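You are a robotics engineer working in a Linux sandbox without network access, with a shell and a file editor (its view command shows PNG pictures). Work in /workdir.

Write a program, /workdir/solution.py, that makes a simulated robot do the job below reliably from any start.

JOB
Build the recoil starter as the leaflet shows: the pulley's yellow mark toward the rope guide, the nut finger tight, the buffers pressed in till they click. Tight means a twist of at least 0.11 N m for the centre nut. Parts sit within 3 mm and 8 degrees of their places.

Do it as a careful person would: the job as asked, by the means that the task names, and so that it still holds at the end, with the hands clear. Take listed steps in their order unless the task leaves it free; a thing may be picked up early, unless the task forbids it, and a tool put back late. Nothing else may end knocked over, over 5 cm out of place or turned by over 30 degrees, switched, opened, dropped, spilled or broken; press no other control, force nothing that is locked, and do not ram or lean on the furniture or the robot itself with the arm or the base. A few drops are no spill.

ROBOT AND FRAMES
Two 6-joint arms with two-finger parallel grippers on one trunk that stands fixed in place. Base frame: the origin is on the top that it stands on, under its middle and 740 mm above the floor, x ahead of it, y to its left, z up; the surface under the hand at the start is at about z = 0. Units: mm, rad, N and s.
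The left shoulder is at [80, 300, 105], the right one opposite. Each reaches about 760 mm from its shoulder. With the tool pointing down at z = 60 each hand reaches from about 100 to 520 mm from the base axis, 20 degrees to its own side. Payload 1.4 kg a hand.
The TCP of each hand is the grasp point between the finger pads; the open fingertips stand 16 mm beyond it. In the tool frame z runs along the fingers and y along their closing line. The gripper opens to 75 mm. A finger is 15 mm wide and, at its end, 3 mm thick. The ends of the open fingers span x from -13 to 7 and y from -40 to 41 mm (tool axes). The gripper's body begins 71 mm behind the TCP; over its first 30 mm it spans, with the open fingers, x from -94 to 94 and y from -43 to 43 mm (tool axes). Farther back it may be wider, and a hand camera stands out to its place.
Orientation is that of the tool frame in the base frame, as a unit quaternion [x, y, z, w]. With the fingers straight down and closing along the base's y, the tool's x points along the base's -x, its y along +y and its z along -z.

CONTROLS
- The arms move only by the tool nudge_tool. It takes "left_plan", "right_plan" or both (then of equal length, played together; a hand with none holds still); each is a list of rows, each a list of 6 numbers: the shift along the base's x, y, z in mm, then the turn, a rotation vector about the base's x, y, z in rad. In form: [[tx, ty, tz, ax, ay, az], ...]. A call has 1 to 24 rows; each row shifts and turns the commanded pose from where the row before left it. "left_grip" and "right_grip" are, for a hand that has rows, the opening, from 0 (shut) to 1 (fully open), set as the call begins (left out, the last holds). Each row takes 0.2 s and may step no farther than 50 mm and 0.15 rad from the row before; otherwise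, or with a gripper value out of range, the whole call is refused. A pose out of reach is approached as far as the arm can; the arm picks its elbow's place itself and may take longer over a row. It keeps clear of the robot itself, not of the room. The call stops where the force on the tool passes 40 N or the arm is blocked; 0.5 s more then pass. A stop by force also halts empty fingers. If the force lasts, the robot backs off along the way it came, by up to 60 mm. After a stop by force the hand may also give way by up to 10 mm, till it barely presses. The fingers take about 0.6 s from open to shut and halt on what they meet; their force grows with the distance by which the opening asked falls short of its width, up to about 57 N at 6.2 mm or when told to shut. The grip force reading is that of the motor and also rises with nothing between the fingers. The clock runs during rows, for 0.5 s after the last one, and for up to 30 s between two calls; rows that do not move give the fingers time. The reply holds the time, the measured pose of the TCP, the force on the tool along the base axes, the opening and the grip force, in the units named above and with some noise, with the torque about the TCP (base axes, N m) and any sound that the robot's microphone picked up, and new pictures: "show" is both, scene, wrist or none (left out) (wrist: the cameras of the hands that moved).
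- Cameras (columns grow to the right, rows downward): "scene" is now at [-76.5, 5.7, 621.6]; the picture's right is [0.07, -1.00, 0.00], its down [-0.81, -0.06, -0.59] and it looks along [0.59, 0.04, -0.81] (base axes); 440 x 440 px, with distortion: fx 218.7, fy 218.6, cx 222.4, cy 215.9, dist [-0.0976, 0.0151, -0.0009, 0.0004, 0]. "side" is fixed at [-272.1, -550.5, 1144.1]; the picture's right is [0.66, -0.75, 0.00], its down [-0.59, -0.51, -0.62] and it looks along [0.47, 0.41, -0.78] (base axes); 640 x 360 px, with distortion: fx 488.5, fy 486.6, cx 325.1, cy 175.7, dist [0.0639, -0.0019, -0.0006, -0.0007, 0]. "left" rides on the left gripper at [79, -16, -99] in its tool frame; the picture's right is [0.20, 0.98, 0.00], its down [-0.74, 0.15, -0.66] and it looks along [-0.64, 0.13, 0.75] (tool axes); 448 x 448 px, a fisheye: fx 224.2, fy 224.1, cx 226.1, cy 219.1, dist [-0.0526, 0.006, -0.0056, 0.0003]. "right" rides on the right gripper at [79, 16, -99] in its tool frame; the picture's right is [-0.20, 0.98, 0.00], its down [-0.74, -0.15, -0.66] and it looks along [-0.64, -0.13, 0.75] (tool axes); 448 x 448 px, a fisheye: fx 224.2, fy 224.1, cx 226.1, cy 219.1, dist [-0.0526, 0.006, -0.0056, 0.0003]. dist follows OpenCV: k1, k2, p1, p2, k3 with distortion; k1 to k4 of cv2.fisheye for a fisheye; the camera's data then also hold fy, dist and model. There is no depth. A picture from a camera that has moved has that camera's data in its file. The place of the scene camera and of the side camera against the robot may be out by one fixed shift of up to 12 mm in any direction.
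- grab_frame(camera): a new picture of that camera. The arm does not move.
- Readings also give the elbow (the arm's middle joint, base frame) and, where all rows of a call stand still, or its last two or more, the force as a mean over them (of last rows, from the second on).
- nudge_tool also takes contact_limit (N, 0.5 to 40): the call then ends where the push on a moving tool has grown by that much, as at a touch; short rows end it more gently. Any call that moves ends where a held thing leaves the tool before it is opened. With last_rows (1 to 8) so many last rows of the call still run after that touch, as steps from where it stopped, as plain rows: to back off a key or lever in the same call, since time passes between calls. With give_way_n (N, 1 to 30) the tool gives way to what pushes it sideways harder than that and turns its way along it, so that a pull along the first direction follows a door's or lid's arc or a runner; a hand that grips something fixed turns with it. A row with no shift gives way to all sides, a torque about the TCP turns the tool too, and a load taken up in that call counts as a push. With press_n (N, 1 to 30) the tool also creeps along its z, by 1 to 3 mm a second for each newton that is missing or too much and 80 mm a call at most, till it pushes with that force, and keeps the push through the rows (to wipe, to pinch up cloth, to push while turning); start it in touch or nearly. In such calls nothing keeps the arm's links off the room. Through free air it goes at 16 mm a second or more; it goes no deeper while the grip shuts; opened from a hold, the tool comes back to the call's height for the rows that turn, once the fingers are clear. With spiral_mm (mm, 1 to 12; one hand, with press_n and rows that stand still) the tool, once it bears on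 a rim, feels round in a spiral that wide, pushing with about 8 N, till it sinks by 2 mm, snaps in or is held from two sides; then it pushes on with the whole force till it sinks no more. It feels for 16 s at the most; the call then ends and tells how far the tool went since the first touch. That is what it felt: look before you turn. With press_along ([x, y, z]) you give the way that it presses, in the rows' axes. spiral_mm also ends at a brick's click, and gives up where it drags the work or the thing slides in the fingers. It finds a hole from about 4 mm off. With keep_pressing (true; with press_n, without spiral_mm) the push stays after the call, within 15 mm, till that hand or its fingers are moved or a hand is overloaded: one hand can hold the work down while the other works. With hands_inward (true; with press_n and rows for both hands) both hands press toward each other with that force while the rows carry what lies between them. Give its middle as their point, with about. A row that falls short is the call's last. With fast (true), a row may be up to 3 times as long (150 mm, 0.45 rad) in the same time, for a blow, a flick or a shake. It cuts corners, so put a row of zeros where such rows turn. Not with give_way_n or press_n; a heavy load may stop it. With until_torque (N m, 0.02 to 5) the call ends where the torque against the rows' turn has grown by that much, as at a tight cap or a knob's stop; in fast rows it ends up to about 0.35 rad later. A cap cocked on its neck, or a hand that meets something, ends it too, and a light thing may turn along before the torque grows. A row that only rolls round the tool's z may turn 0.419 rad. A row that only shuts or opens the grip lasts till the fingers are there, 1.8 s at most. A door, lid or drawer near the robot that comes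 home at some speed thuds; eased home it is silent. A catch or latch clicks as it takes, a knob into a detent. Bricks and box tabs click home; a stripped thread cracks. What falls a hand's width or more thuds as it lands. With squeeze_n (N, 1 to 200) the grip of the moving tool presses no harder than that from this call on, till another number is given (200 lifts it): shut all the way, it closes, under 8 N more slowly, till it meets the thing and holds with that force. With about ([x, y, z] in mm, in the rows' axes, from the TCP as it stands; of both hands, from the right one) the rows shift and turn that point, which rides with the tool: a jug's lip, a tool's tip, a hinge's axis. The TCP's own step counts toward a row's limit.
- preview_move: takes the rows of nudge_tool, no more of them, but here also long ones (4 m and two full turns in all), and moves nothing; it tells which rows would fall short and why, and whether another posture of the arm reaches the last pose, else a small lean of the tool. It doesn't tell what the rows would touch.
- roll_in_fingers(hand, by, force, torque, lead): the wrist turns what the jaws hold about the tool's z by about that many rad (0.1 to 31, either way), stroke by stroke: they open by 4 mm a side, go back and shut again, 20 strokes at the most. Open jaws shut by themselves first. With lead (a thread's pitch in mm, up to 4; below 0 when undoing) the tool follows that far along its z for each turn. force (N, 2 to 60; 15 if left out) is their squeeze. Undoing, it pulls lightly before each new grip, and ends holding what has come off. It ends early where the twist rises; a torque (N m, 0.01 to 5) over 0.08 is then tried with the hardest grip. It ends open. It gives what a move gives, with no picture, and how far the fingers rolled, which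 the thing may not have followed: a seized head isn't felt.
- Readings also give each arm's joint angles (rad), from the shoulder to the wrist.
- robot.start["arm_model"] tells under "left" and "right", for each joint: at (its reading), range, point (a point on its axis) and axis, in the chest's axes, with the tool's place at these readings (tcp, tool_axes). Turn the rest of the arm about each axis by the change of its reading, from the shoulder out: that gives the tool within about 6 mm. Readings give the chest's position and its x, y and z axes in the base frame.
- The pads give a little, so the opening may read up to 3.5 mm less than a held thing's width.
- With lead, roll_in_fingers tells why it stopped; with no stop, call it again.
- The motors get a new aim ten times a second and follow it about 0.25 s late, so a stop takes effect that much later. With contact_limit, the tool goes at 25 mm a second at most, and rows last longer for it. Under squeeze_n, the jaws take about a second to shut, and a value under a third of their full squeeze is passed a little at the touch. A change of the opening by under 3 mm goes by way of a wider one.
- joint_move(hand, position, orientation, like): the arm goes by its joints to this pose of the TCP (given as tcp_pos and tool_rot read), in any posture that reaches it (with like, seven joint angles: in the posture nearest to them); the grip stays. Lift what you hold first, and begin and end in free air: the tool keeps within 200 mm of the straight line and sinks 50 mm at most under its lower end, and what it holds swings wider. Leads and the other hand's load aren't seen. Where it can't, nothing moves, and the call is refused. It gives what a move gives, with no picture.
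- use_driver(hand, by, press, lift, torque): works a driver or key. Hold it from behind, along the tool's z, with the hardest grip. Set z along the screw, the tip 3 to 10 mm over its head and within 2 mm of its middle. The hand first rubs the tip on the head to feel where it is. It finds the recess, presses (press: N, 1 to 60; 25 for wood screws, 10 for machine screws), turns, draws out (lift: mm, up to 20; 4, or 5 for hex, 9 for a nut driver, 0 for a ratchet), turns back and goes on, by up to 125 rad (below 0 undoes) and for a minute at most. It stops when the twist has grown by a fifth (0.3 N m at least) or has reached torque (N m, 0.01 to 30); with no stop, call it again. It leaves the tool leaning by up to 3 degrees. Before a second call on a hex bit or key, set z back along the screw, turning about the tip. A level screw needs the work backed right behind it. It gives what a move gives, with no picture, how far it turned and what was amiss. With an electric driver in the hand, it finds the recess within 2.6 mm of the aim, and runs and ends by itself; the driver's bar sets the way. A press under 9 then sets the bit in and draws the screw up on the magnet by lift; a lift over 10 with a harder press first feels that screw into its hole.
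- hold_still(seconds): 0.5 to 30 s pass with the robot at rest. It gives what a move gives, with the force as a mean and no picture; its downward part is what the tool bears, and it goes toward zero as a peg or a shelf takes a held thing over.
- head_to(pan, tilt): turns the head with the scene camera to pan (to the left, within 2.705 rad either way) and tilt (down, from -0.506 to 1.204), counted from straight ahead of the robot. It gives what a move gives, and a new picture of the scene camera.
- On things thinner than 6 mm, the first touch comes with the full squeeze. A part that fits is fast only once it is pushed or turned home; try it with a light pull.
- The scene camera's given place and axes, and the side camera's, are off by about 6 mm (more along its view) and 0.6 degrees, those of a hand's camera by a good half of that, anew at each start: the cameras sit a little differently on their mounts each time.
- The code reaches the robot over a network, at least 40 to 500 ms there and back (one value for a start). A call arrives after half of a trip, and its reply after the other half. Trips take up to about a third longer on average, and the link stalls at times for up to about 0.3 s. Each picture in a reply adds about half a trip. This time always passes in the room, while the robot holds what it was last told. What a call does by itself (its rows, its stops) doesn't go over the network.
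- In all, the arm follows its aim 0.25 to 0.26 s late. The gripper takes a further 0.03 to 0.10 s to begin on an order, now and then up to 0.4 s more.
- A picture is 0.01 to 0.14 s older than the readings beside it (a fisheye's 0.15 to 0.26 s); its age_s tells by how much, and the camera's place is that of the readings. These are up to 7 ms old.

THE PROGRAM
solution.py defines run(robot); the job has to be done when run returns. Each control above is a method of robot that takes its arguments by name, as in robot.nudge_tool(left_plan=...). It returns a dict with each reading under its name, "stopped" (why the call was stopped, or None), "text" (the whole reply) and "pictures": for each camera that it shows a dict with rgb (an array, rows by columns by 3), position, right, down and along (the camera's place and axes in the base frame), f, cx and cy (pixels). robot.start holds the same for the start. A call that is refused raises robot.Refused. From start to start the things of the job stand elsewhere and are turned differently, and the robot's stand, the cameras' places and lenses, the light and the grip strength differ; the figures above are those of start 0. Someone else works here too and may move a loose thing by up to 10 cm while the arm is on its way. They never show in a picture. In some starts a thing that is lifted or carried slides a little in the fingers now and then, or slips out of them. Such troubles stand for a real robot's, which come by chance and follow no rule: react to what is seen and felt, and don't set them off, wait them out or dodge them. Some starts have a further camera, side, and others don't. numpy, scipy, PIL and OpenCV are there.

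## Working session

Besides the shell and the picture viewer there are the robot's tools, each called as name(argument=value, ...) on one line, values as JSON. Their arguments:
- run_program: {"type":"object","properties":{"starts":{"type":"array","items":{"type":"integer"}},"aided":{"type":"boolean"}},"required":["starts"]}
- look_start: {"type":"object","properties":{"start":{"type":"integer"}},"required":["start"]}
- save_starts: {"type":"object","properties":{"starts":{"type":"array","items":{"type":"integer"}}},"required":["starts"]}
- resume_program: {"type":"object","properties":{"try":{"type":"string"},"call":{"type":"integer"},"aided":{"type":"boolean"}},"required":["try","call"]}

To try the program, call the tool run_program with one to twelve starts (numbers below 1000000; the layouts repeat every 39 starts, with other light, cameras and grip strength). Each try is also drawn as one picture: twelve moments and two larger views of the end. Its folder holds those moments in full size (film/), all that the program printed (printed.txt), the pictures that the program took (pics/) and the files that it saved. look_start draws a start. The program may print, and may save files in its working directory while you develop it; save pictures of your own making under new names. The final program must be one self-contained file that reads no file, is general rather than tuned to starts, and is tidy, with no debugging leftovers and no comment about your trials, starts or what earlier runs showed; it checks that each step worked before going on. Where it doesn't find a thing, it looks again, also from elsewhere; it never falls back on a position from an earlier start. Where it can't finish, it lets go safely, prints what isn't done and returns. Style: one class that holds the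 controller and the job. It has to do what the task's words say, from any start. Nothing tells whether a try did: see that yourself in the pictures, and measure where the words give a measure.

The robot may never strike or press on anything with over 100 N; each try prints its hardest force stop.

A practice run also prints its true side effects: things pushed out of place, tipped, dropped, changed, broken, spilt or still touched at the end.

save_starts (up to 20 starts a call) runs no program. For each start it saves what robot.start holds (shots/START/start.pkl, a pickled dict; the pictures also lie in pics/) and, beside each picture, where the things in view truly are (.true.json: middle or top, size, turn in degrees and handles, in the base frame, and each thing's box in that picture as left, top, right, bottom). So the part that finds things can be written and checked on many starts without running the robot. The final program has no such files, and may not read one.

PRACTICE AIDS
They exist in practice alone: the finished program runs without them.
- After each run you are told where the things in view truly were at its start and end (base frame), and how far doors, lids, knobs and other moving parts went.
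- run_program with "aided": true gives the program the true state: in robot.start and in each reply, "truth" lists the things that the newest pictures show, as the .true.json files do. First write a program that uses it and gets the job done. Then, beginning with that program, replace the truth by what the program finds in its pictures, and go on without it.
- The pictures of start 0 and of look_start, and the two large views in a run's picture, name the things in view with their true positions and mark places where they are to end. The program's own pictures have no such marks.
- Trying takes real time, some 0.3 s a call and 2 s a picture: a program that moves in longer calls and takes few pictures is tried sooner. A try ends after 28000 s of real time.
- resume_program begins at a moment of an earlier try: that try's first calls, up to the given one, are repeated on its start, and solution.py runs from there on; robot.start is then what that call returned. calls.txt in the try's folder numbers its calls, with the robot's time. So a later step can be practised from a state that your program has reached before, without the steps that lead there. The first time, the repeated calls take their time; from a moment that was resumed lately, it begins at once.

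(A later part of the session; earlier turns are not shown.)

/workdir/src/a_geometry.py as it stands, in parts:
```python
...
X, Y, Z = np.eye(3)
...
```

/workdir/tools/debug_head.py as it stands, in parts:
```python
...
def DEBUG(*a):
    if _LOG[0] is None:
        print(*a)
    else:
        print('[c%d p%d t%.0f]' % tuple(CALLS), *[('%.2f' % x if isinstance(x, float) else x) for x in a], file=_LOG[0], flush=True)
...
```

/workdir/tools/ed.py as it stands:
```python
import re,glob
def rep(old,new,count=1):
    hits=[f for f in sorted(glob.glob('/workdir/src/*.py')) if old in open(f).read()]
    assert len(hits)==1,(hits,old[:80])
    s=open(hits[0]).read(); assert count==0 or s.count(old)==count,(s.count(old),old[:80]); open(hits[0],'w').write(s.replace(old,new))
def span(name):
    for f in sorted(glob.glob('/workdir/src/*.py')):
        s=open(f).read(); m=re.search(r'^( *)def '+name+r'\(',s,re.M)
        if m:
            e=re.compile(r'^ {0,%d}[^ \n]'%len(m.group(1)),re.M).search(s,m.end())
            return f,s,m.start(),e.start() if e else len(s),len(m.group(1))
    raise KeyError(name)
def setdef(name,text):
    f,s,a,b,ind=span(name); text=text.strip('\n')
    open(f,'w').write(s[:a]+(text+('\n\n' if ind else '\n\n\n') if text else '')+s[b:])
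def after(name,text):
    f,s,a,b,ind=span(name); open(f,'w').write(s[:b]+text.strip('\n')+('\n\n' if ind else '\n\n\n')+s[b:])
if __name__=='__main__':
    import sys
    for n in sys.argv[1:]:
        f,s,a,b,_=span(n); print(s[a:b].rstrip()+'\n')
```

run_program(starts=[0,1,2,3,6,12,16,21,26,27,31,33], aided=true)

```text
start 0: the program crashed; ended at 152 s after 68 calls; force stops 0; side effects: none; picture: runs/009_start0/film.png
truly, at the start (base frame, mm): spring cassette middle [176.0, 130.0, 6.0], turned -106.0 degrees; spring cover disc middle [292.0, 203.0, 19.0], turned -60.0 degrees; rope pulley middle [407.0, 304.0, 13.0], turned 180.0 degrees; pawl middle [208.0, 5.0, 4.0], turned -99.0 degrees; pawl middle [173.0, -7.0, 4.0], turned 96.0 degrees; friction bush middle [490.0, 20.0, 5.0], turned 124.0 degrees; pawl retainer middle [290.0, 344.0, 6.0], turned 61.0 degrees; rope guide middle [432.0, 173.0, 9.0], turned -143.0 degrees; air baffle middle [439.0, -154.0, 8.0], turned -81.0 degrees; centre nut middle [380.0, -323.0, 6.0], turned -130.0 degrees; corner buffer middle [443.0, 36.0, 11.0], turned 110.0 degrees; corner buffer middle [359.0, -116.0, 9.0], turned -29.0 degrees; corner buffer middle [508.0, 82.0, 11.0], turned 66.0 degrees; corner buffer middle [433.0, -21.0, 11.0], turned 104.0 degrees; shim board middle [292.0, 203.0, 9.0], turned -60.0 degrees; starter parts board middle [249.0, -227.0, 12.0], turned -95.0 degrees
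truly, at the end (base frame, mm): spring cassette middle [176.0, 130.0, 6.0], turned -106.0 degrees; spring cover disc middle [292.0, 203.0, 19.0], turned -60.0 degrees; rope pulley middle [407.0, 304.0, 13.0], turned 180.0 degrees; pawl middle [208.0, 5.0, 4.0], turned -99.0 degrees; pawl middle [173.0, -7.0, 4.0], turned 96.0 degrees; friction bush middle [490.0, 20.0, 5.0], turned 124.0 degrees; pawl retainer middle [290.0, 344.0, 6.0], turned 61.0 degrees; rope guide middle [432.0, 173.0, 9.0], turned -143.0 degrees; air baffle middle [439.0, -154.0, 8.0], turned -81.0 degrees; centre nut middle [380.0, -323.0, 6.0], turned -130.0 degrees; corner buffer middle [443.0, 36.0, 11.0], turned 110.0 degrees; corner buffer middle [359.0, -116.0, 9.0], turned -29.0 degrees; corner buffer middle [508.0, 82.0, 11.0], turned 66.0 degrees; corner buffer middle [433.0, -21.0, 11.0], turned 104.0 degrees; starter parts board middle [249.0, -227.0, 12.0], turned -95.0 degrees; cylinder barrel middle [255.0, -428.0, 30.0], turned -90.0 degrees
Traceback (most recent call last):
  File "solution.py", line 995, in run
    pickle.dump(dict(views=[pack(b.place_view(v)) for v in V], state={k: x for k, x in vars(b).items() if k not in ('robot', 'reply')}), open('survey.pkl', 'wb'))
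    ~~~~~~~~~~~^^^^^^^^^^^^^^^^^^^^^^^^^^^^^^^^^^^^^^^^^^^^^^^^^^^^^^^^^^^^^^^^^^^^^^^^^^^^^^^^^^^^^^^^^^^^^^^^^^^^^^^^^^^^^^^^^^^^^^^^^^^^^^^^^^^^^^^^^^^^^^^^^^^
AttributeError: Can't get local object 'run.<locals>.snapshot'

start 1: the program crashed; ended at 137 s after 67 calls; force stops 0; side effects: none; picture: runs/009_start1/film.png
truly, at the start (base frame, mm): spring cassette middle [407.0, 71.0, 6.0], turned 119.0 degrees; spring cover disc middle [230.0, 34.0, 19.0], turned -83.0 degrees; rope pulley middle [546.0, 136.0, 13.0], turned -102.0 degrees; pawl middle [128.0, -213.0, 4.0], turned -83.0 degrees; pawl middle [136.0, -118.0, 4.0], turned 92.0 degrees; friction bush middle [369.0, -360.0, 7.0], turned -106.0 degrees; pawl retainer middle [336.0, 211.0, 6.0], turned -176.0 degrees; rope guide middle [254.0, 154.0, 9.0], turned 104.0 degrees; air baffle middle [437.0, -356.0, 8.0], turned 93.0 degrees; centre nut middle [459.0, -184.0, 6.0], turned -116.0 degrees; corner buffer middle [507.0, -191.0, 11.0], turned -135.0 degrees; corner buffer middle [460.0, -87.0, 11.0], turned -54.0 degrees; corner buffer middle [221.0, -236.0, 11.0], turned -9.0 degrees; corner buffer middle [116.0, -496.0, 11.0], turned 31.0 degrees; starter parts board middle [275.0, -385.0, 12.0], turned -90.0 degrees; starter leaflet middle [639.0, -150.0, 133.0], turned -88.0 degrees
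truly, at the end (base frame, mm): spring cassette middle [407.0, 71.0, 6.0], turned 119.0 degrees; spring cover disc middle [230.0, 34.0, 19.0], turned -83.0 degrees; rope pulley middle [546.0, 136.0, 13.0], turned -102.0 degrees; pawl middle [128.0, -213.0, 4.0], turned -83.0 degrees; pawl middle [136.0, -118.0, 4.0], turned 92.0 degrees; friction bush middle [369.0, -360.0, 7.0], turned -106.0 degrees; pawl retainer middle [336.0, 211.0, 6.0], turned -176.0 degrees; rope guide middle [254.0, 154.0, 9.0], turned 104.0 degrees; air baffle middle [437.0, -356.0, 8.0], turned 93.0 degrees; centre nut middle [459.0, -184.0, 6.0], turned -116.0 degrees; corner buffer middle [507.0, -191.0, 11.0], turned -135.0 degrees; corner buffer middle [460.0, -87.0, 11.0], turned -54.0 degrees; corner buffer middle [221.0, -236.0, 11.0], turned -9.0 degrees; corner buffer middle [116.0, -496.0, 11.0], turned 31.0 degrees; starter parts board middle [275.0, -385.0, 12.0], turned -90.0 degrees; cylinder barrel middle [255.0, -628.0, 30.0], turned -90.0 degrees
Traceback (most recent call last):
  File "solution.py", line 995, in run
    pickle.dump(dict(views=[pack(b.place_view(v)) for v in V], state={k: x for k, x in vars(b).items() if k not in ('robot', 'reply')}), open('survey.pkl', 'wb'))
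    ~~~~~~~~~~~^^^^^^^^^^^^^^^^^^^^^^^^^^^^^^^^^^^^^^^^^^^^^^^^^^^^^^^^^^^^^^^^^^^^^^^^^^^^^^^^^^^^^^^^^^^^^^^^^^^^^^^^^^^^^^^^^^^^^^^^^^^^^^^^^^^^^^^^^^^^^^^^^^^
AttributeError: Can't get local object 'run.<locals>.snapshot'

start 2: the program crashed; ended at 109 s after 52 calls; force stops 0; side effects: none; picture: runs/009_start2/film.png
truly, at the start (base frame, mm): spring cassette middle [480.0, 109.0, 6.0], turned 142.0 degrees; spring cover disc middle [287.0, 204.0, 19.0], turned -67.0 degrees; rope pulley middle [291.0, 407.0, 13.0], turned 66.0 degrees; pawl middle [360.0, -116.0, 4.0], turned -68.0 degrees; pawl middle [138.0, -46.0, 4.0], turned -142.0 degrees; friction bush middle [365.0, -333.0, 5.0], turned 92.0 degrees; pawl retainer middle [136.0, 67.0, 6.0], turned 86.0 degrees; rope guide middle [161.0, 248.0, 9.0], turned -21.0 degrees; air baffle middle [456.0, -302.0, 8.0], turned -65.0 degrees; centre nut middle [229.0, 16.0, 6.0], turned 39.0 degrees; corner buffer middle [68.0, -87.0, 11.0], turned 71.0 degrees; corner buffer middle [200.0, -165.0, 11.0], turned 112.0 degrees; corner buffer middle [158.0, -232.0, 11.0], turned 125.0 degrees; corner buffer middle [500.0, -96.0, 11.0], turned 86.0 degrees; shim board middle [287.0, 204.0, 9.0], turned -67.0 degrees; base gasket middle [450.0, -460.0, 19.0], turned -90.0 degrees
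truly, at the end (base frame, mm): spring cassette middle [480.0, 109.0, 6.0], turned 142.0 degrees; spring cover disc middle [287.0, 204.0, 19.0], turned -67.0 degrees; rope pulley middle [291.0, 407.0, 13.0], turned 66.0 degrees; pawl middle [360.0, -116.0, 4.0], turned -68.0 degrees; pawl middle [138.0, -46.0, 4.0], turned -142.0 degrees; friction bush middle [365.0, -333.0, 5.0], turned 92.0 degrees; pawl retainer middle [136.0, 67.0, 6.0], turned 86.0 degrees; rope guide middle [161.0, 248.0, 9.0], turned -21.0 degrees; air baffle middle [456.0, -302.0, 8.0], turned -65.0 degrees; centre nut middle [229.0, 16.0, 6.0], turned 39.0 degrees; corner buffer middle [68.0, -87.0, 11.0], turned 71.0 degrees; corner buffer middle [200.0, -165.0, 11.0], turned 112.0 degrees; corner buffer middle [158.0, -232.0, 11.0], turned 125.0 degrees; corner buffer middle [500.0, -96.0, 11.0], turned 86.0 degrees; shim board middle [287.0, 204.0, 9.0], turned -67.0 degrees; starter parts board middle [275.0, -185.0, 12.0], turned -90.0 degrees
Traceback (most recent call last):
  File "solution.py", line 992, in run
    for v in f(): v.tag = tag; V.append(v)
             ~^^
  File "solution.py", line 991, in <lambda>
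    for tag, f in (('cal', lambda: b.calibrate(h, h == first)), ('s1', lambda: b.survey(h, V, 7, 170))):
                                   ~~~~~~~~~~~^^^^^^^^^^^^^^^
  File "solution.py", line 927, in calibrate
    raise Trouble("the housing cannot be made out")
<run_path>.Trouble: the housing cannot be made out

Traceback (most recent call last):
  File "solution.py", line 995, in run
    pickle.dump(dict(views=[pack(b.place_view(v)) for v in V], state={k: x for k, x in vars(b).items() if k not in ('robot', 'reply')}), open('survey.pkl', 'wb'))
    ~~~~~~~~~~~^^^^^^^^^^^^^^^^^^^^^^^^^^^^^^^^^^^^^^^^^^^^^^^^^^^^^^^^^^^^^^^^^^^^^^^^^^^^^^^^^^^^^^^^^^^^^^^^^^^^^^^^^^^^^^^^^^^^^^^^^^^^^^^^^^^^^^^^^^^^^^^^^^^
AttributeError: Can't get local object 'run.<locals>.snapshot'

start 3: the program crashed; ended at 75 s after 37 calls; force stops 0; side effects: none; picture: runs/009_start3/film.png
truly, at the start (base frame, mm): spring cassette middle [291.0, 648.0, 6.0], turned -3.0 degrees; spring cover disc middle [324.0, 516.0, 19.0], turned -70.0 degrees; rope pulley middle [445.0, 533.0, 13.0], turned 115.0 degrees; pawl middle [119.0, 85.0, 4.0], turned -24.0 degrees; pawl middle [136.0, 254.0, 4.0], turned 148.0 degrees; friction bush middle [254.0, 1.0, 9.0], turned -177.0 degrees; pawl retainer middle [91.0, 487.0, 6.0], turned 74.0 degrees; rope guide middle [225.0, 577.0, 9.0], turned 7.0 degrees; air baffle middle [507.0, 14.0, 8.0], turned -101.0 degrees; centre nut middle [344.0, -29.0, 6.0], turned -90.0 degrees; corner buffer middle [283.0, 438.0, 11.0], turned -52.0 degrees; corner buffer middle [197.0, 383.0, 11.0], turned -166.0 degrees; corner buffer middle [446.0, 245.0, 11.0], turned -140.0 degrees; corner buffer middle [180.0, 208.0, 11.0], turned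 -99.0 degrees; copper head gasket middle [450.0, -250.0, 19.0], turned -90.0 degrees; cylinder head middle [345.0, -215.0, 11.0], turned -90.0 degrees
truly, at the end (base frame, mm): spring cassette middle [291.0, 648.0, 6.0], turned -3.0 degrees; spring cover disc middle [324.0, 516.0, 19.0], turned -70.0 degrees; rope pulley middle [445.0, 533.0, 13.0], turned 115.0 degrees; pawl middle [119.0, 85.0, 4.0], turned -24.0 degrees; pawl middle [136.0, 254.0, 4.0], turned 148.0 degrees; friction bush middle [254.0, 1.0, 9.0], turned -177.0 degrees; rope guide middle [225.0, 577.0, 9.0], turned 7.0 degrees; air baffle middle [507.0, 14.0, 8.0], turned -101.0 degrees; centre nut middle [344.0, -29.0, 6.0], turned -90.0 degrees; corner buffer middle [283.0, 438.0, 11.0], turned -52.0 degrees; corner buffer middle [197.0, 383.0, 11.0], turned -166.0 degrees; corner buffer middle [446.0, 245.0, 11.0], turned -140.0 degrees; corner buffer middle [180.0, 208.0, 11.0], turned -99.0 degrees; piston pin middle [245.0, -292.0, 16.0], turned -90.0 degrees; pin rest middle [245.0, -292.0, 6.0], turned -90.0 degrees; new piston middle [250.0, -220.0, 18.0], turned -90.0 degrees
e "solution.py", line 991, in <lambda>
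    for tag, f in (('cal', lambda: b.calibrate(h, h == first)), ('s1', lambda: b.survey(h, V, 7, 170))):
                                   ~~~~~~~~~~~^^^^^^^^^^^^^^^
  File "solution.py", line 921, in calibrate
    self.travel(hand, self.viewpoint(hand, carry(self.housing, FLOOR * Z), distance, *np.array(angles) * DEG))
    ~~~~~~~~~~~^^^^^^^^^^^^^^^^^^^^^^^^^^^^^^^^^^^^^^^^^^^^^^^^^^^^^^^^^^^^^^^^^^^^^^^^^^^^^^^^^^^^^^^^^^^^^^^
  File "solution.py", line 809, in travel
    raise Trouble("there is no clear way")
<run_path>.Trouble: there is no clear way

Traceback (most recent call last):
  File "solution.py", line 995, in run
    pickle.dump(dict(views=[pack(b.place_view(v)) for v in V], state={k: x for k, x in vars(b).items() if k not in ('robot', 'reply')}), open('survey.pkl', 'wb'))
    ~~~~~~~~~~~^^^^^^^^^^^^^^^^^^^^^^^^^^^^^^^^^^^^^^^^^^^^^^^^^^^^^^^^^^^^^^^^^^^^^^^^^^^^^^^^^^^^^^^^^^^^^^^^^^^^^^^^^^^^^^^^^^^^^^^^^^^^^^^^^^^^^^^^^^^^^^^^^^^
AttributeError: Can't get local object 'run.<locals>.snapshot'

start 6: the program crashed; ended at 62 s after 23 calls; force stops 0; side effects: none; picture: runs/009_start6/film.png
truly, at the start (base frame, mm): spring cassette middle [397.0, 282.0, 6.0], turned 149.0 degrees; spring cover disc middle [112.0, 13.0, 19.0], turned -110.0 degrees; rope pulley middle [413.0, -79.0, 13.0], turned 4.0 degrees; pawl middle [168.0, -132.0, 4.0], turned 116.0 degrees; pawl middle [397.0, 4.0, 4.0], turned -55.0 degrees; friction bush middle [312.0, -282.0, 8.0], turned -58.0 degrees; pawl retainer middle [349.0, 47.0, 6.0], turned 98.0 degrees; rope guide middle [351.0, 182.0, 9.0], turned -137.0 degrees; air baffle middle [370.0, -291.0, 8.0], turned -85.0 degrees; centre nut middle [409.0, -184.0, 6.0], turned -156.0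 degrees; corner buffer middle [170.0, -186.0, 11.0], turned 175.0 degrees; corner buffer middle [179.0, -478.0, 11.0], turned -174.0 degrees; corner buffer middle [221.0, -203.0, 18.0], turned 127.0 degrees; corner buffer middle [179.0, -70.0, 11.0], turned 137.0 degrees; starter parts board middle [225.0, -335.0, 12.0], turned -90.0 degrees; starter leaflet middle [588.0, -92.0, 133.0], turned -89.0 degrees
truly, at the end (base frame, mm): spring cassette middle [397.0, 282.0, 6.0], turned 149.0 degrees; spring cover disc middle [112.0, 13.0, 19.0], turned -110.0 degrees; rope pulley middle [413.0, -79.0, 13.0], turned 4.0 degrees; pawl middle [168.0, -132.0, 4.0], turned 116.0 degrees; pawl middle [397.0, 4.0, 4.0], turned -55.0 degrees; friction bush middle [312.0, -282.0, 8.0], turned -58.0 degrees; pawl retainer middle [349.0, 47.0, 6.0], turned 98.0 degrees; rope guide middle [351.0, 182.0, 9.0], turned -137.0 degrees; air baffle middle [370.0, -291.0, 8.0], turned -85.0 degrees; centre nut middle [409.0, -184.0, 6.0], turned -156.0 degrees; corner buffer middle [170.0, -186.0, 11.0], turned 175.0 degrees; corner buffer middle [179.0, -478.0, 11.0], turned -174.0 degrees; corner buffer middle [221.0, -203.0, 18.0], turned 127.0 degrees; corner buffer middle [179.0, -70.0, 11.0], turned 137.0 degrees; shim board middle [112.0, 13.0, 9.0], turned -110.0 degrees; red tape gun middle [99.0, 704.0, 29.0], turned 10.0 degrees
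st):
  File "solution.py", line 992, in run
    for v in f(): v.tag = tag; V.append(v)
             ~^^
  File "solution.py", line 991, in <lambda>
    for tag, f in (('cal', lambda: b.calibrate(h, h == first)), ('s1', lambda: b.survey(h, V, 7, 170))):
                                                                               ~~~~~~~~^^^^^^^^^^^^^^
  File "solution.py", line 952, in survey
    self.travel(hand, pose, FULL_GAP)
    ~~~~~~~~~~~^^^^^^^^^^^^^^^^^^^^^^
  File "solution.py", line 809, in travel
    raise Trouble("there is no clear way")
<run_path>.Trouble: there is no clear way

Traceback (most recent call last):
  File "solution.py", line 995, in run
    pickle.dump(dict(views=[pack(b.place_view(v)) for v in V], state={k: x for k, x in vars(b).items() if k not in ('robot', 'reply')}), open('survey.pkl', 'wb'))
    ~~~~~~~~~~~^^^^^^^^^^^^^^^^^^^^^^^^^^^^^^^^^^^^^^^^^^^^^^^^^^^^^^^^^^^^^^^^^^^^^^^^^^^^^^^^^^^^^^^^^^^^^^^^^^^^^^^^^^^^^^^^^^^^^^^^^^^^^^^^^^^^^^^^^^^^^^^^^^^
AttributeError: Can't get local object 'run.<locals>.snapshot'

start 12: the program crashed; ended at 134 s after 67 calls; force stops 0; side effects: none; picture: runs/009_start12/film.png
truly, at the start (base frame, mm): spring cassette middle [100.0, 33.0, 6.0], turned -164.0 degrees; spring cover disc middle [218.0, 237.0, 19.0], turned -91.0 degrees; rope pulley middle [292.0, 397.0, 13.0], turned 65.0 degrees; pawl middle [351.0, 152.0, 4.0], turned 23.0 degrees; pawl middle [-9.0, -196.0, 4.0], turned -14.0 degrees; friction bush middle [416.0, -34.0, 5.0], turned 146.0 degrees; pawl retainer middle [424.0, 28.0, 6.0], turned -154.0 degrees; rope guide middle [256.0, 302.0, 9.0], turned 102.0 degrees; air baffle middle [372.0, -224.0, 8.0], turned -89.0 degrees; centre nut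 middle [125.0, 6.0, 7.0], turned -155.0 degrees; corner buffer middle [235.0, 162.0, 11.0], turned 62.0 degrees; corner buffer middle [437.0, 121.0, 11.0], turned -133.0 degrees; corner buffer middle [129.0, -50.0, 11.0], turned -152.0 degrees; corner buffer middle [344.0, -70.0, 11.0], turned -97.0 degrees; base gasket middle [400.0, -460.0, 19.0], turned -90.0 degrees; shim board middle [218.0, 237.0, 9.0], turned -91.0 degrees
truly, at the end (base frame, mm): spring cassette middle [100.0, 33.0, 6.0], turned -164.0 degrees; spring cover disc middle [218.0, 237.0, 19.0], turned -91.0 degrees; rope pulley middle [292.0, 397.0, 13.0], turned 65.0 degrees; pawl middle [351.0, 152.0, 4.0], turned 23.0 degrees; pawl middle [-9.0, -196.0, 4.0], turned -14.0 degrees; friction bush middle [416.0, -34.0, 5.0], turned 146.0 degrees; pawl retainer middle [424.0, 28.0, 6.0], turned -154.0 degrees; rope guide middle [256.0, 302.0, 9.0], turned 102.0 degrees; air baffle middle [372.0, -224.0, 8.0], turned -89.0 degrees; centre nut middle [125.0, 6.0, 7.0], turned -155.0 degrees; corner buffer middle [235.0, 162.0, 11.0], turned 62.0 degrees; corner buffer middle [437.0, 121.0, 11.0], turned -133.0 degrees; corner buffer middle [129.0, -50.0, 11.0], turned -152.0 degrees; corner buffer middle [344.0, -70.0, 11.0], turned -97.0 degrees; shim board middle [218.0, 237.0, 9.0], turned -91.0 degrees; base gasket middle [400.0, -460.0, 19.0], turned -90.0 degrees
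Traceback (most recent call last):
  File "solution.py", line 995, in run
    pickle.dump(dict(views=[pack(b.place_view(v)) for v in V], state={k: x for k, x in vars(b).items() if k not in ('robot', 'reply')}), open('survey.pkl', 'wb'))
    ~~~~~~~~~~~^^^^^^^^^^^^^^^^^^^^^^^^^^^^^^^^^^^^^^^^^^^^^^^^^^^^^^^^^^^^^^^^^^^^^^^^^^^^^^^^^^^^^^^^^^^^^^^^^^^^^^^^^^^^^^^^^^^^^^^^^^^^^^^^^^^^^^^^^^^^^^^^^^^
AttributeError: Can't get local object 'run.<locals>.snapshot'

start 16: the program crashed; ended at 148 s after 62 calls; force stops 0; side effects: none; picture: runs/009_start16/film.png
truly, at the start (base frame, mm): spring cassette middle [252.0, -187.0, 6.0], turned -128.0 degrees; spring cover disc middle [177.0, -16.0, 19.0], turned -48.0 degrees; rope pulley middle [184.0, 169.0, 13.0], turned 75.0 degrees; pawl middle [330.0, -246.0, 4.0], turned -153.0 degrees; pawl middle [606.0, -379.0, 4.0], turned -94.0 degrees; friction bush middle [557.0, -273.0, 5.0], turned -104.0 degrees; pawl retainer middle [99.0, -92.0, 6.0], turned 176.0 degrees; rope guide middle [249.0, 58.0, 9.0], turned 38.0 degrees; air baffle middle [642.0, -218.0, 8.0], turned -46.0 degrees; centre nut middle [443.0, -399.0, 6.0], turned 72.0 degrees; corner buffer middle [345.0, -401.0, 11.0], turned -112.0 degrees; corner buffer middle [467.0, 39.0, 11.0], turned -152.0 degrees; corner buffer middle [530.0, -97.0, 11.0], turned 133.0 degrees; corner buffer middle [584.0, -338.0, 11.0], turned 95.0 degrees; starter parts board middle [467.0, -290.0, 12.0], turned -45.0 degrees; cylinder barrel middle [624.0, -476.0, 30.0], turned -45.0 degrees
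truly, at the end (base frame, mm): spring cassette middle [252.0, -187.0, 6.0], turned -128.0 degrees; spring cover disc middle [177.0, -16.0, 19.0], turned -48.0 degrees; rope pulley middle [184.0, 169.0, 13.0], turned 75.0 degrees; pawl middle [330.0, -246.0, 4.0], turned -153.0 degrees; pawl middle [606.0, -379.0, 4.0], turned -94.0 degrees; friction bush middle [557.0, -273.0, 5.0], turned -104.0 degrees; pawl retainer middle [99.0, -92.0, 6.0], turned 176.0 degrees; rope guide middle [249.0, 58.0, 9.0], turned 38.0 degrees; air baffle middle [642.0, -218.0, 8.0], turned -46.0 degrees; centre nut middle [443.0, -399.0, 6.0], turned 72.0 degrees; corner buffer middle [345.0, -401.0, 11.0], turned -112.0 degrees; corner buffer middle [467.0, 39.0, 11.0], turned -152.0 degrees; corner buffer middle [530.0, -97.0, 11.0], turned 133.0 degrees; corner buffer middle [584.0, -338.0, 11.0], turned 95.0 degrees; shim board middle [177.0, -16.0, 9.0], turned -48.0 degrees; starter parts board middle [467.0, -290.0, 12.0], turned -45.0 degrees
st):
  File "solution.py", line 992, in run
    for v in f(): v.tag = tag; V.append(v)
             ~^^
  File "solution.py", line 991, in <lambda>
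    for tag, f in (('cal', lambda: b.calibrate(h, h == first)), ('s1', lambda: b.survey(h, V, 7, 170))):
                                                                               ~~~~~~~~^^^^^^^^^^^^^^
  File "solution.py", line 952, in survey
    self.travel(hand, pose, FULL_GAP)
    ~~~~~~~~~~~^^^^^^^^^^^^^^^^^^^^^^
  File "solution.py", line 809, in travel
    raise Trouble("there is no clear way")
<run_path>.Trouble: there is no clear way

Traceback (most recent call last):
  File "solution.py", line 995, in run
    pickle.dump(dict(views=[pack(b.place_view(v)) for v in V], state={k: x for k, x in vars(b).items() if k not in ('robot', 'reply')}), open('survey.pkl', 'wb'))
    ~~~~~~~~~~~^^^^^^^^^^^^^^^^^^^^^^^^^^^^^^^^^^^^^^^^^^^^^^^^^^^^^^^^^^^^^^^^^^^^^^^^^^^^^^^^^^^^^^^^^^^^^^^^^^^^^^^^^^^^^^^^^^^^^^^^^^^^^^^^^^^^^^^^^^^^^^^^^^^
AttributeError: Can't get local object 'run.<locals>.snapshot'

start 21: the program crashed; ended at 160 s after 67 calls; force stops 0; side effects: none; picture: runs/009_start21/film.png
truly, at the start (base frame, mm): spring cassette middle [152.0, 185.0, 6.0], turned 92.0 degrees; spring cover disc middle [324.0, 146.0, 19.0], turned -87.0 degrees; rope pulley middle [331.0, 367.0, 13.0], turned 25.0 degrees; pawl middle [383.0, -269.0, 4.0], turned -81.0 degrees; pawl middle [134.0, 113.0, 4.0], turned 119.0 degrees; friction bush middle [359.0, -199.0, 5.0], turned 49.0 degrees; pawl retainer middle [152.0, 14.0, 6.0], turned -19.0 degrees; rope guide middle [432.0, -52.0, 9.0], turned 128.0 degrees; air baffle middle [513.0, -278.0, 8.0], turned -153.0 degrees; corner buffer middle [396.0, 118.0, 11.0], turned -103.0 degrees; corner buffer middle [483.0, -41.0, 11.0], turned -107.0 degrees; corner buffer middle [218.0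, 23.0, 11.0], turned -48.0 degrees; corner buffer middle [93.0, -165.0, 11.0], turned 172.0 degrees; starter parts board middle [275.0, -235.0, 12.0], turned -90.0 degrees; shim board middle [324.0, 146.0, 9.0], turned -87.0 degrees; base gasket middle [450.0, -510.0, 19.0], turned -90.0 degrees
truly, at the end (base frame, mm): spring cassette middle [152.0, 185.0, 6.0], turned 92.0 degrees; spring cover disc middle [324.0, 146.0, 19.0], turned -87.0 degrees; rope pulley middle [331.0, 367.0, 13.0], turned 25.0 degrees; pawl middle [383.0, -269.0, 4.0], turned -81.0 degrees; pawl middle [134.0, 113.0, 4.0], turned 119.0 degrees; friction bush middle [359.0, -199.0, 5.0], turned 49.0 degrees; pawl retainer middle [152.0, 14.0, 6.0], turned -19.0 degrees; rope guide middle [432.0, -52.0, 9.0], turned 128.0 degrees; air baffle middle [513.0, -278.0, 8.0], turned -153.0 degrees; centre nut middle [207.0, -220.0, 7.0], turned -90.0 degrees; corner buffer middle [396.0, 118.0, 11.0], turned -103.0 degrees; corner buffer middle [483.0, -41.0, 11.0], turned -107.0 degrees; corner buffer middle [218.0, 23.0, 11.0], turned -48.0 degrees; corner buffer middle [93.0, -165.0, 11.0], turned 172.0 degrees; base gasket middle [450.0, -510.0, 19.0], turned -90.0 degrees; starter parts board middle [275.0, -235.0, 12.0], turned -90.0 degrees
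Traceback (most recent call last):
  File "solution.py", line 995, in run
    pickle.dump(dict(views=[pack(b.place_view(v)) for v in V], state={k: x for k, x in vars(b).items() if k not in ('robot', 'reply')}), open('survey.pkl', 'wb'))
    ~~~~~~~~~~~^^^^^^^^^^^^^^^^^^^^^^^^^^^^^^^^^^^^^^^^^^^^^^^^^^^^^^^^^^^^^^^^^^^^^^^^^^^^^^^^^^^^^^^^^^^^^^^^^^^^^^^^^^^^^^^^^^^^^^^^^^^^^^^^^^^^^^^^^^^^^^^^^^^
AttributeError: Can't get local object 'run.<locals>.snapshot'

start 26: the program crashed; ended at 145 s after 66 calls; force stops 0; side effects: none; picture: runs/009_start26/film.png
truly, at the start (base frame, mm): spring cassette middle [125.0, 69.0, 6.0], turned 176.0 degrees; spring cover disc middle [317.0, 100.0, 19.0], turned -102.0 degrees; rope pulley middle [392.0, 225.0, 13.0], turned -157.0 degrees; pawl middle [459.0, -110.0, 4.0], turned -96.0 degrees; pawl middle [152.0, -281.0, 4.0], turned -68.0 degrees; pawl retainer middle [472.0, -51.0, 6.0], turned -144.0 degrees; rope guide middle [484.0, 181.0, 9.0], turned 98.0 degrees; air baffle middle [433.0, -236.0, 8.0], turned -21.0 degrees; centre nut middle [357.0, -404.0, 6.0], turned 84.0 degrees; corner buffer middle [486.0, 25.0, 11.0], turned 54.0 degrees; corner buffer middle [318.0, -427.0, 11.0], turned -50.0 degrees; corner buffer middle [245.0, -60.0, 9.0], turned -88.0 degrees; corner buffer middle [368.0, -436.0, 11.0], turned 91.0 degrees; starter parts board middle [275.0, -285.0, 12.0], turned -90.0 degrees; shim board middle [317.0, 100.0, 9.0], turned -102.0 degrees; cylinder barrel middle [255.0, -528.0, 30.0], turned -90.0 degrees
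truly, at the end (base frame, mm): spring cassette middle [125.0, 69.0, 6.0], turned 176.0 degrees; spring cover disc middle [317.0, 100.0, 19.0], turned -102.0 degrees; rope pulley middle [392.0, 225.0, 13.0], turned -157.0 degrees; pawl middle [459.0, -110.0, 4.0], turned -96.0 degrees; pawl middle [152.0, -281.0, 4.0], turned -68.0 degrees; friction bush middle [163.0, -366.0, 5.0], turned -64.0 degrees; pawl retainer middle [472.0, -51.0, 6.0], turned -144.0 degrees; rope guide middle [484.0, 181.0, 9.0], turned 98.0 degrees; air baffle middle [433.0, -236.0, 8.0], turned -21.0 degrees; centre nut middle [357.0, -404.0, 6.0], turned 84.0 degrees; corner buffer middle [486.0, 25.0, 11.0], turned 54.0 degrees; corner buffer middle [318.0, -427.0, 11.0], turned -50.0 degrees; corner buffer middle [245.0, -60.0, 9.0], turned -88.0 degrees; corner buffer middle [368.0, -436.0, 11.0], turned 91.0 degrees; cylinder barrel middle [255.0, -528.0, 30.0], turned -90.0 degrees; starter parts board middle [275.0, -285.0, 12.0], turned -90.0 degrees
Traceback (most recent call last):
  File "solution.py", line 995, in run
    pickle.dump(dict(views=[pack(b.place_view(v)) for v in V], state={k: x for k, x in vars(b).items() if k not in ('robot', 'reply')}), open('survey.pkl', 'wb'))
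    ~~~~~~~~~~~^^^^^^^^^^^^^^^^^^^^^^^^^^^^^^^^^^^^^^^^^^^^^^^^^^^^^^^^^^^^^^^^^^^^^^^^^^^^^^^^^^^^^^^^^^^^^^^^^^^^^^^^^^^^^^^^^^^^^^^^^^^^^^^^^^^^^^^^^^^^^^^^^^^
AttributeError: Can't get local object 'run.<locals>.snapshot'

start 27: the program crashed; ended at 136 s after 66 calls; force stops 0; side effects: none; picture: runs/009_start27/film.png
truly, at the start (base frame, mm): spring cassette middle [254.0, 430.0, 6.0], turned -7.0 degrees; spring cover disc middle [259.0, 254.0, 19.0], turned -125.0 degrees; rope pulley middle [479.0, 161.0, 13.0], turned 6.0 degrees; pawl middle [130.0, 49.0, 4.0], turned -96.0 degrees; pawl middle [189.0, 125.0, 4.0], turned -79.0 degrees; pawl retainer middle [456.0, 327.0, 6.0], turned 119.0 degrees; rope guide middle [162.0, 277.0, 9.0], turned -29.0 degrees; air baffle middle [439.0, -198.0, 13.0], turned 10.0 degrees; centre nut middle [379.0, -156.0, 17.0], turned 136.0 degrees; corner buffer middle [463.0, 74.0, 11.0], turned 151.0 degrees; corner buffer middle [199.0, -18.0, 11.0], turned -164.0 degrees; corner buffer middle [400.0, -84.0, 11.0], turned 139.0 degrees; corner buffer middle [33.0, -75.0, 11.0], turned 162.0 degrees; base gasket middle [450.0, -410.0, 19.0], turned -90.0 degrees; shim board middle [259.0, 254.0, 9.0], turned -125.0 degrees; cylinder barrel middle [255.0, -378.0, 30.0], turned -90.0 degrees
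truly, at the end (base frame, mm): spring cassette middle [254.0, 430.0, 6.0], turned -7.0 degrees; spring cover disc middle [259.0, 254.0, 19.0], turned -125.0 degrees; rope pulley middle [479.0, 161.0, 13.0], turned 6.0 degrees; pawl middle [130.0, 49.0, 4.0], turned -96.0 degrees; pawl middle [189.0, 125.0, 4.0], turned -79.0 degrees; pawl retainer middle [456.0, 327.0, 6.0], turned 119.0 degrees; rope guide middle [162.0, 277.0, 9.0], turned -29.0 degrees; air baffle middle [439.0, -198.0, 13.0], turned 10.0 degrees; centre nut middle [379.0, -156.0, 17.0], turned 136.0 degrees; corner buffer middle [463.0, 74.0, 11.0], turned 151.0 degrees; corner buffer middle [199.0, -18.0, 11.0], turned -164.0 degrees; corner buffer middle [400.0, -84.0, 11.0], turned 139.0 degrees; corner buffer middle [33.0, -75.0, 11.0], turned 162.0 degrees; base gasket middle [450.0, -410.0, 19.0], turned -90.0 degrees; cylinder barrel middle [255.0, -378.0, 30.0], turned -90.0 degrees; starter parts board middle [264.0, -145.0, 12.0], turned -94.0 degrees
Traceback (most recent call last):
  File "solution.py", line 995, in run
    pickle.dump(dict(views=[pack(b.place_view(v)) for v in V], state={k: x for k, x in vars(b).items() if k not in ('robot', 'reply')}), open('survey.pkl', 'wb'))
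    ~~~~~~~~~~~^^^^^^^^^^^^^^^^^^^^^^^^^^^^^^^^^^^^^^^^^^^^^^^^^^^^^^^^^^^^^^^^^^^^^^^^^^^^^^^^^^^^^^^^^^^^^^^^^^^^^^^^^^^^^^^^^^^^^^^^^^^^^^^^^^^^^^^^^^^^^^^^^^^
AttributeError: Can't get local object 'run.<locals>.snapshot'

start 31: the program crashed; ended at 143 s after 67 calls; force stops 0; side effects: none; picture: runs/009_start31/film.png
truly, at the start (base frame, mm): spring cassette middle [154.0, 228.0, 6.0], turned 119.0 degrees; spring cover disc middle [126.0, 114.0, 19.0], turned -73.0 degrees; rope pulley middle [326.0, 355.0, 13.0], turned 178.0 degrees; pawl middle [424.0, 47.0, 4.0], turned 1.0 degrees; pawl middle [113.0, -105.0, 4.0], turned -46.0 degrees; friction bush middle [194.0, -89.0, 9.0], turned 0.0 degrees; pawl retainer middle [392.0, -59.0, 6.0], turned -67.0 degrees; rope guide middle [352.0, 187.0, 9.0], turned 112.0 degrees; air baffle middle [394.0, -205.0, 8.0], turned -174.0 degrees; centre nut middle [350.0, -262.0, 8.0], turned 166.0 degrees; corner buffer middle [410.0, -377.0, 11.0], turned 152.0 degrees; corner buffer middle [203.0, -313.0, 11.0], turned -52.0 degrees; corner buffer middle [449.0, -62.0, 11.0], turned 106.0 degrees; corner buffer middle [150.0, -15.0, 11.0], turned 28.0 degrees; base gasket middle [400.0, -460.0, 19.0], turned -90.0 degrees; starter parts board middle [225.0, -185.0, 12.0], turned -90.0 degrees
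truly, at the end (base frame, mm): spring cassette middle [154.0, 228.0, 6.0], turned 119.0 degrees; spring cover disc middle [126.0, 114.0, 19.0], turned -73.0 degrees; rope pulley middle [326.0, 355.0, 13.0], turned 178.0 degrees; pawl middle [424.0, 47.0, 4.0], turned 1.0 degrees; pawl middle [113.0, -105.0, 4.0], turned -46.0 degrees; friction bush middle [194.0, -89.0, 9.0], turned 0.0 degrees; pawl retainer middle [392.0, -59.0, 6.0], turned -67.0 degrees; rope guide middle [352.0, 187.0, 9.0], turned 112.0 degrees; air baffle middle [394.0, -205.0, 8.0], turned -174.0 degrees; centre nut middle [350.0, -262.0, 8.0], turned 166.0 degrees; corner buffer middle [410.0, -377.0, 11.0], turned 152.0 degrees; corner buffer middle [203.0, -313.0, 11.0], turned -52.0 degrees; corner buffer middle [449.0, -62.0, 11.0], turned 106.0 degrees; corner buffer middle [150.0, -15.0, 11.0], turned 28.0 degrees; starter parts board middle [225.0, -185.0, 12.0], turned -90.0 degrees; cylinder barrel middle [205.0, -428.0, 30.0], turned -90.0 degrees
Traceback (most recent call last):
  File "solution.py", line 995, in run
    pickle.dump(dict(views=[pack(b.place_view(v)) for v in V], state={k: x for k, x in vars(b).items() if k not in ('robot', 'reply')}), open('survey.pkl', 'wb'))
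    ~~~~~~~~~~~^^^^^^^^^^^^^^^^^^^^^^^^^^^^^^^^^^^^^^^^^^^^^^^^^^^^^^^^^^^^^^^^^^^^^^^^^^^^^^^^^^^^^^^^^^^^^^^^^^^^^^^^^^^^^^^^^^^^^^^^^^^^^^^^^^^^^^^^^^^^^^^^^^^
AttributeError: Can't get local object 'run.<locals>.snapshot'

start 33: the program crashed; ended at 107 s after 52 calls; force stops 0; side effects: none; picture: runs/009_start33/film.png
truly, at the start (base frame, mm): spring cassette middle [104.0, 139.0, 6.0], turned 95.0 degrees; spring cover disc middle [295.0, 235.0, 19.0], turned -88.0 degrees; rope pulley middle [368.0, 417.0, 13.0], turned 118.0 degrees; pawl middle [390.0, -18.0, 4.0], turned -47.0 degrees; pawl middle [222.0, -5.0, 4.0], turned 36.0 degrees; friction bush middle [257.0, 117.0, 5.0], turned -180.0 degrees; pawl retainer middle [183.0, 164.0, 6.0], turned 95.0 degrees; rope guide middle [405.0, 247.0, 9.0], turned 147.0 degrees; air baffle middle [437.0, -148.0, 8.0], turned -87.0 degrees; centre nut middle [194.0, -16.0, 6.0], turned 12.0 degrees; corner buffer middle [455.0, 229.0, 11.0], turned 57.0 degrees; corner buffer middle [387.0, -279.0, 11.0], turned 45.0 degrees; corner buffer middle [178.0, 106.0, 11.0], turned -65.0 degrees; corner buffer middle [217.0, -275.0, 11.0], turned 101.0 degrees; shim board middle [295.0, 235.0, 9.0], turned -88.0 degrees; base gasket middle [450.0, -410.0, 19.0], turned -90.0 degrees
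truly, at the end (base frame, mm): spring cassette middle [104.0, 139.0, 6.0], turned 95.0 degrees; spring cover disc middle [295.0, 235.0, 19.0], turned -88.0 degrees; rope pulley middle [368.0, 417.0, 13.0], turned 118.0 degrees; pawl middle [390.0, -18.0, 4.0], turned -47.0 degrees; pawl middle [222.0, -5.0, 4.0], turned 36.0 degrees; friction bush middle [257.0, 117.0, 5.0], turned -180.0 degrees; pawl retainer middle [183.0, 164.0, 6.0], turned 95.0 degrees; rope guide middle [405.0, 247.0, 9.0], turned 147.0 degrees; air baffle middle [437.0, -148.0, 8.0], turned -87.0 degrees; centre nut middle [194.0, -16.0, 6.0], turned 12.0 degrees; corner buffer middle [455.0, 229.0, 11.0], turned 57.0 degrees; corner buffer middle [387.0, -279.0, 11.0], turned 45.0 degrees; corner buffer middle [178.0, 106.0, 11.0], turned -65.0 degrees; corner buffer middle [217.0, -275.0, 11.0], turned 101.0 degrees; starter parts board middle [268.0, -127.0, 12.0], turned -78.0 degrees; shim board middle [295.0, 235.0, 9.0], turned -88.0 degrees
Traceback (most recent call last):
  File "solution.py", line 992, in run
    for v in f(): v.tag = tag; V.append(v)
             ~^^
  File "solution.py", line 991, in <lambda>
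    for tag, f in (('cal', lambda: b.calibrate(h, h == first)), ('s1', lambda: b.survey(h, V, 7, 170))):
                                   ~~~~~~~~~~~^^^^^^^^^^^^^^^
  File "solution.py", line 927, in calibrate
    raise Trouble("the housing cannot be made out")
<run_path>.Trouble: the housing cannot be made out

Traceback (most recent call last):
  File "solution.py", line 995, in run
    pickle.dump(dict(views=[pack(b.place_view(v)) for v in V], state={k: x for k, x in vars(b).items() if k not in ('robot', 'reply')}), open('survey.pkl', 'wb'))
    ~~~~~~~~~~~^^^^^^^^^^^^^^^^^^^^^^^^^^^^^^^^^^^^^^^^^^^^^^^^^^^^^^^^^^^^^^^^^^^^^^^^^^^^^^^^^^^^^^^^^^^^^^^^^^^^^^^^^^^^^^^^^^^^^^^^^^^^^^^^^^^^^^^^^^^^^^^^^^^
AttributeError: Can't get local object 'run.<locals>.snapshot'
```

```bash
cd /workdir
grep -h "right" runs/009_start2/log.txt | head -4 | cut -c1-100;  grep -h "right" runs/009_start33/log.txt | head -3 | cut -c1-100; grep -h mount runs/009_*/log.txt | awk '{printf "%s ", $6}'; ls runs/009_start2/pics | head -14 | tr '\n' ' '; for i in 3 6 16; do grep tcp_pos runs/009_start$i/raw.txt | tail -2; done
```

```text
[c40 p16 t86] housing right 0.15 330 [ 9.1  10.19 -4.86  2.74 -2.49  2.35]
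[c40 p16 t86] mount right 0.28 [-0.86 -1.37  5.27  0.05 -0.01 -0.05]
[c42 p17 t91] housing right 0.12 415 [ 13.9    6.59 -17.24   3.87  -3.12  -2.45]
[c44 p18 t95] housing right 0.12 539 [ 9.33  2.63  2.72 -2.5  -2.37  2.83]
[c40 p16 t85] housing right 0.14 426 [ 0.38  0.55 15.1  -0.8  -0.02 -3.07]
[c40 p16 t85] mount right 0.34 [-0.05  0.25  0.45  0.14 -0.01 -0.06]
[c42 p17 t90] housing right 0.25 379 [-9.84  9.56 -4.16 -1.4  13.68 -3.04]
0.54 0.67 0.32 0.46 0.32 0.62 0.59 0.64 0.53 0.69 0.29 0.54 0.47 0.65 0.72 0.73 0.55 0.68 0.28 0.49 0.60 0.69 0.35 0.65 0.29 0.47 0.57 0.74 0.50 0.66 0.30 0.55 0.37 0.69 0.30 0.59 0.41 0.64 0.55 0.70 0.34 0.67 0.29 0.55 000_left.json 000_left.png 000_right.json 000_right.png 000_scene.json 000_scene.png 000_side.json 000_side.png 010_left.json 010_left.png 012_left.json 012_left.png 015_left.json 015_left.png left_tcp_pos: [122.3, 398.5, 159.1]
right_tcp_pos: [132.2, -416.3, 159.9]
left_tcp_pos: [135.3, 414.6, 160.4]
right_tcp_pos: [23.4, -120.1, 172.2]
left_tcp_pos: [82.7, 177.0, 173.1]
right_tcp_pos: [124.2, -401.1, 154.9]
```

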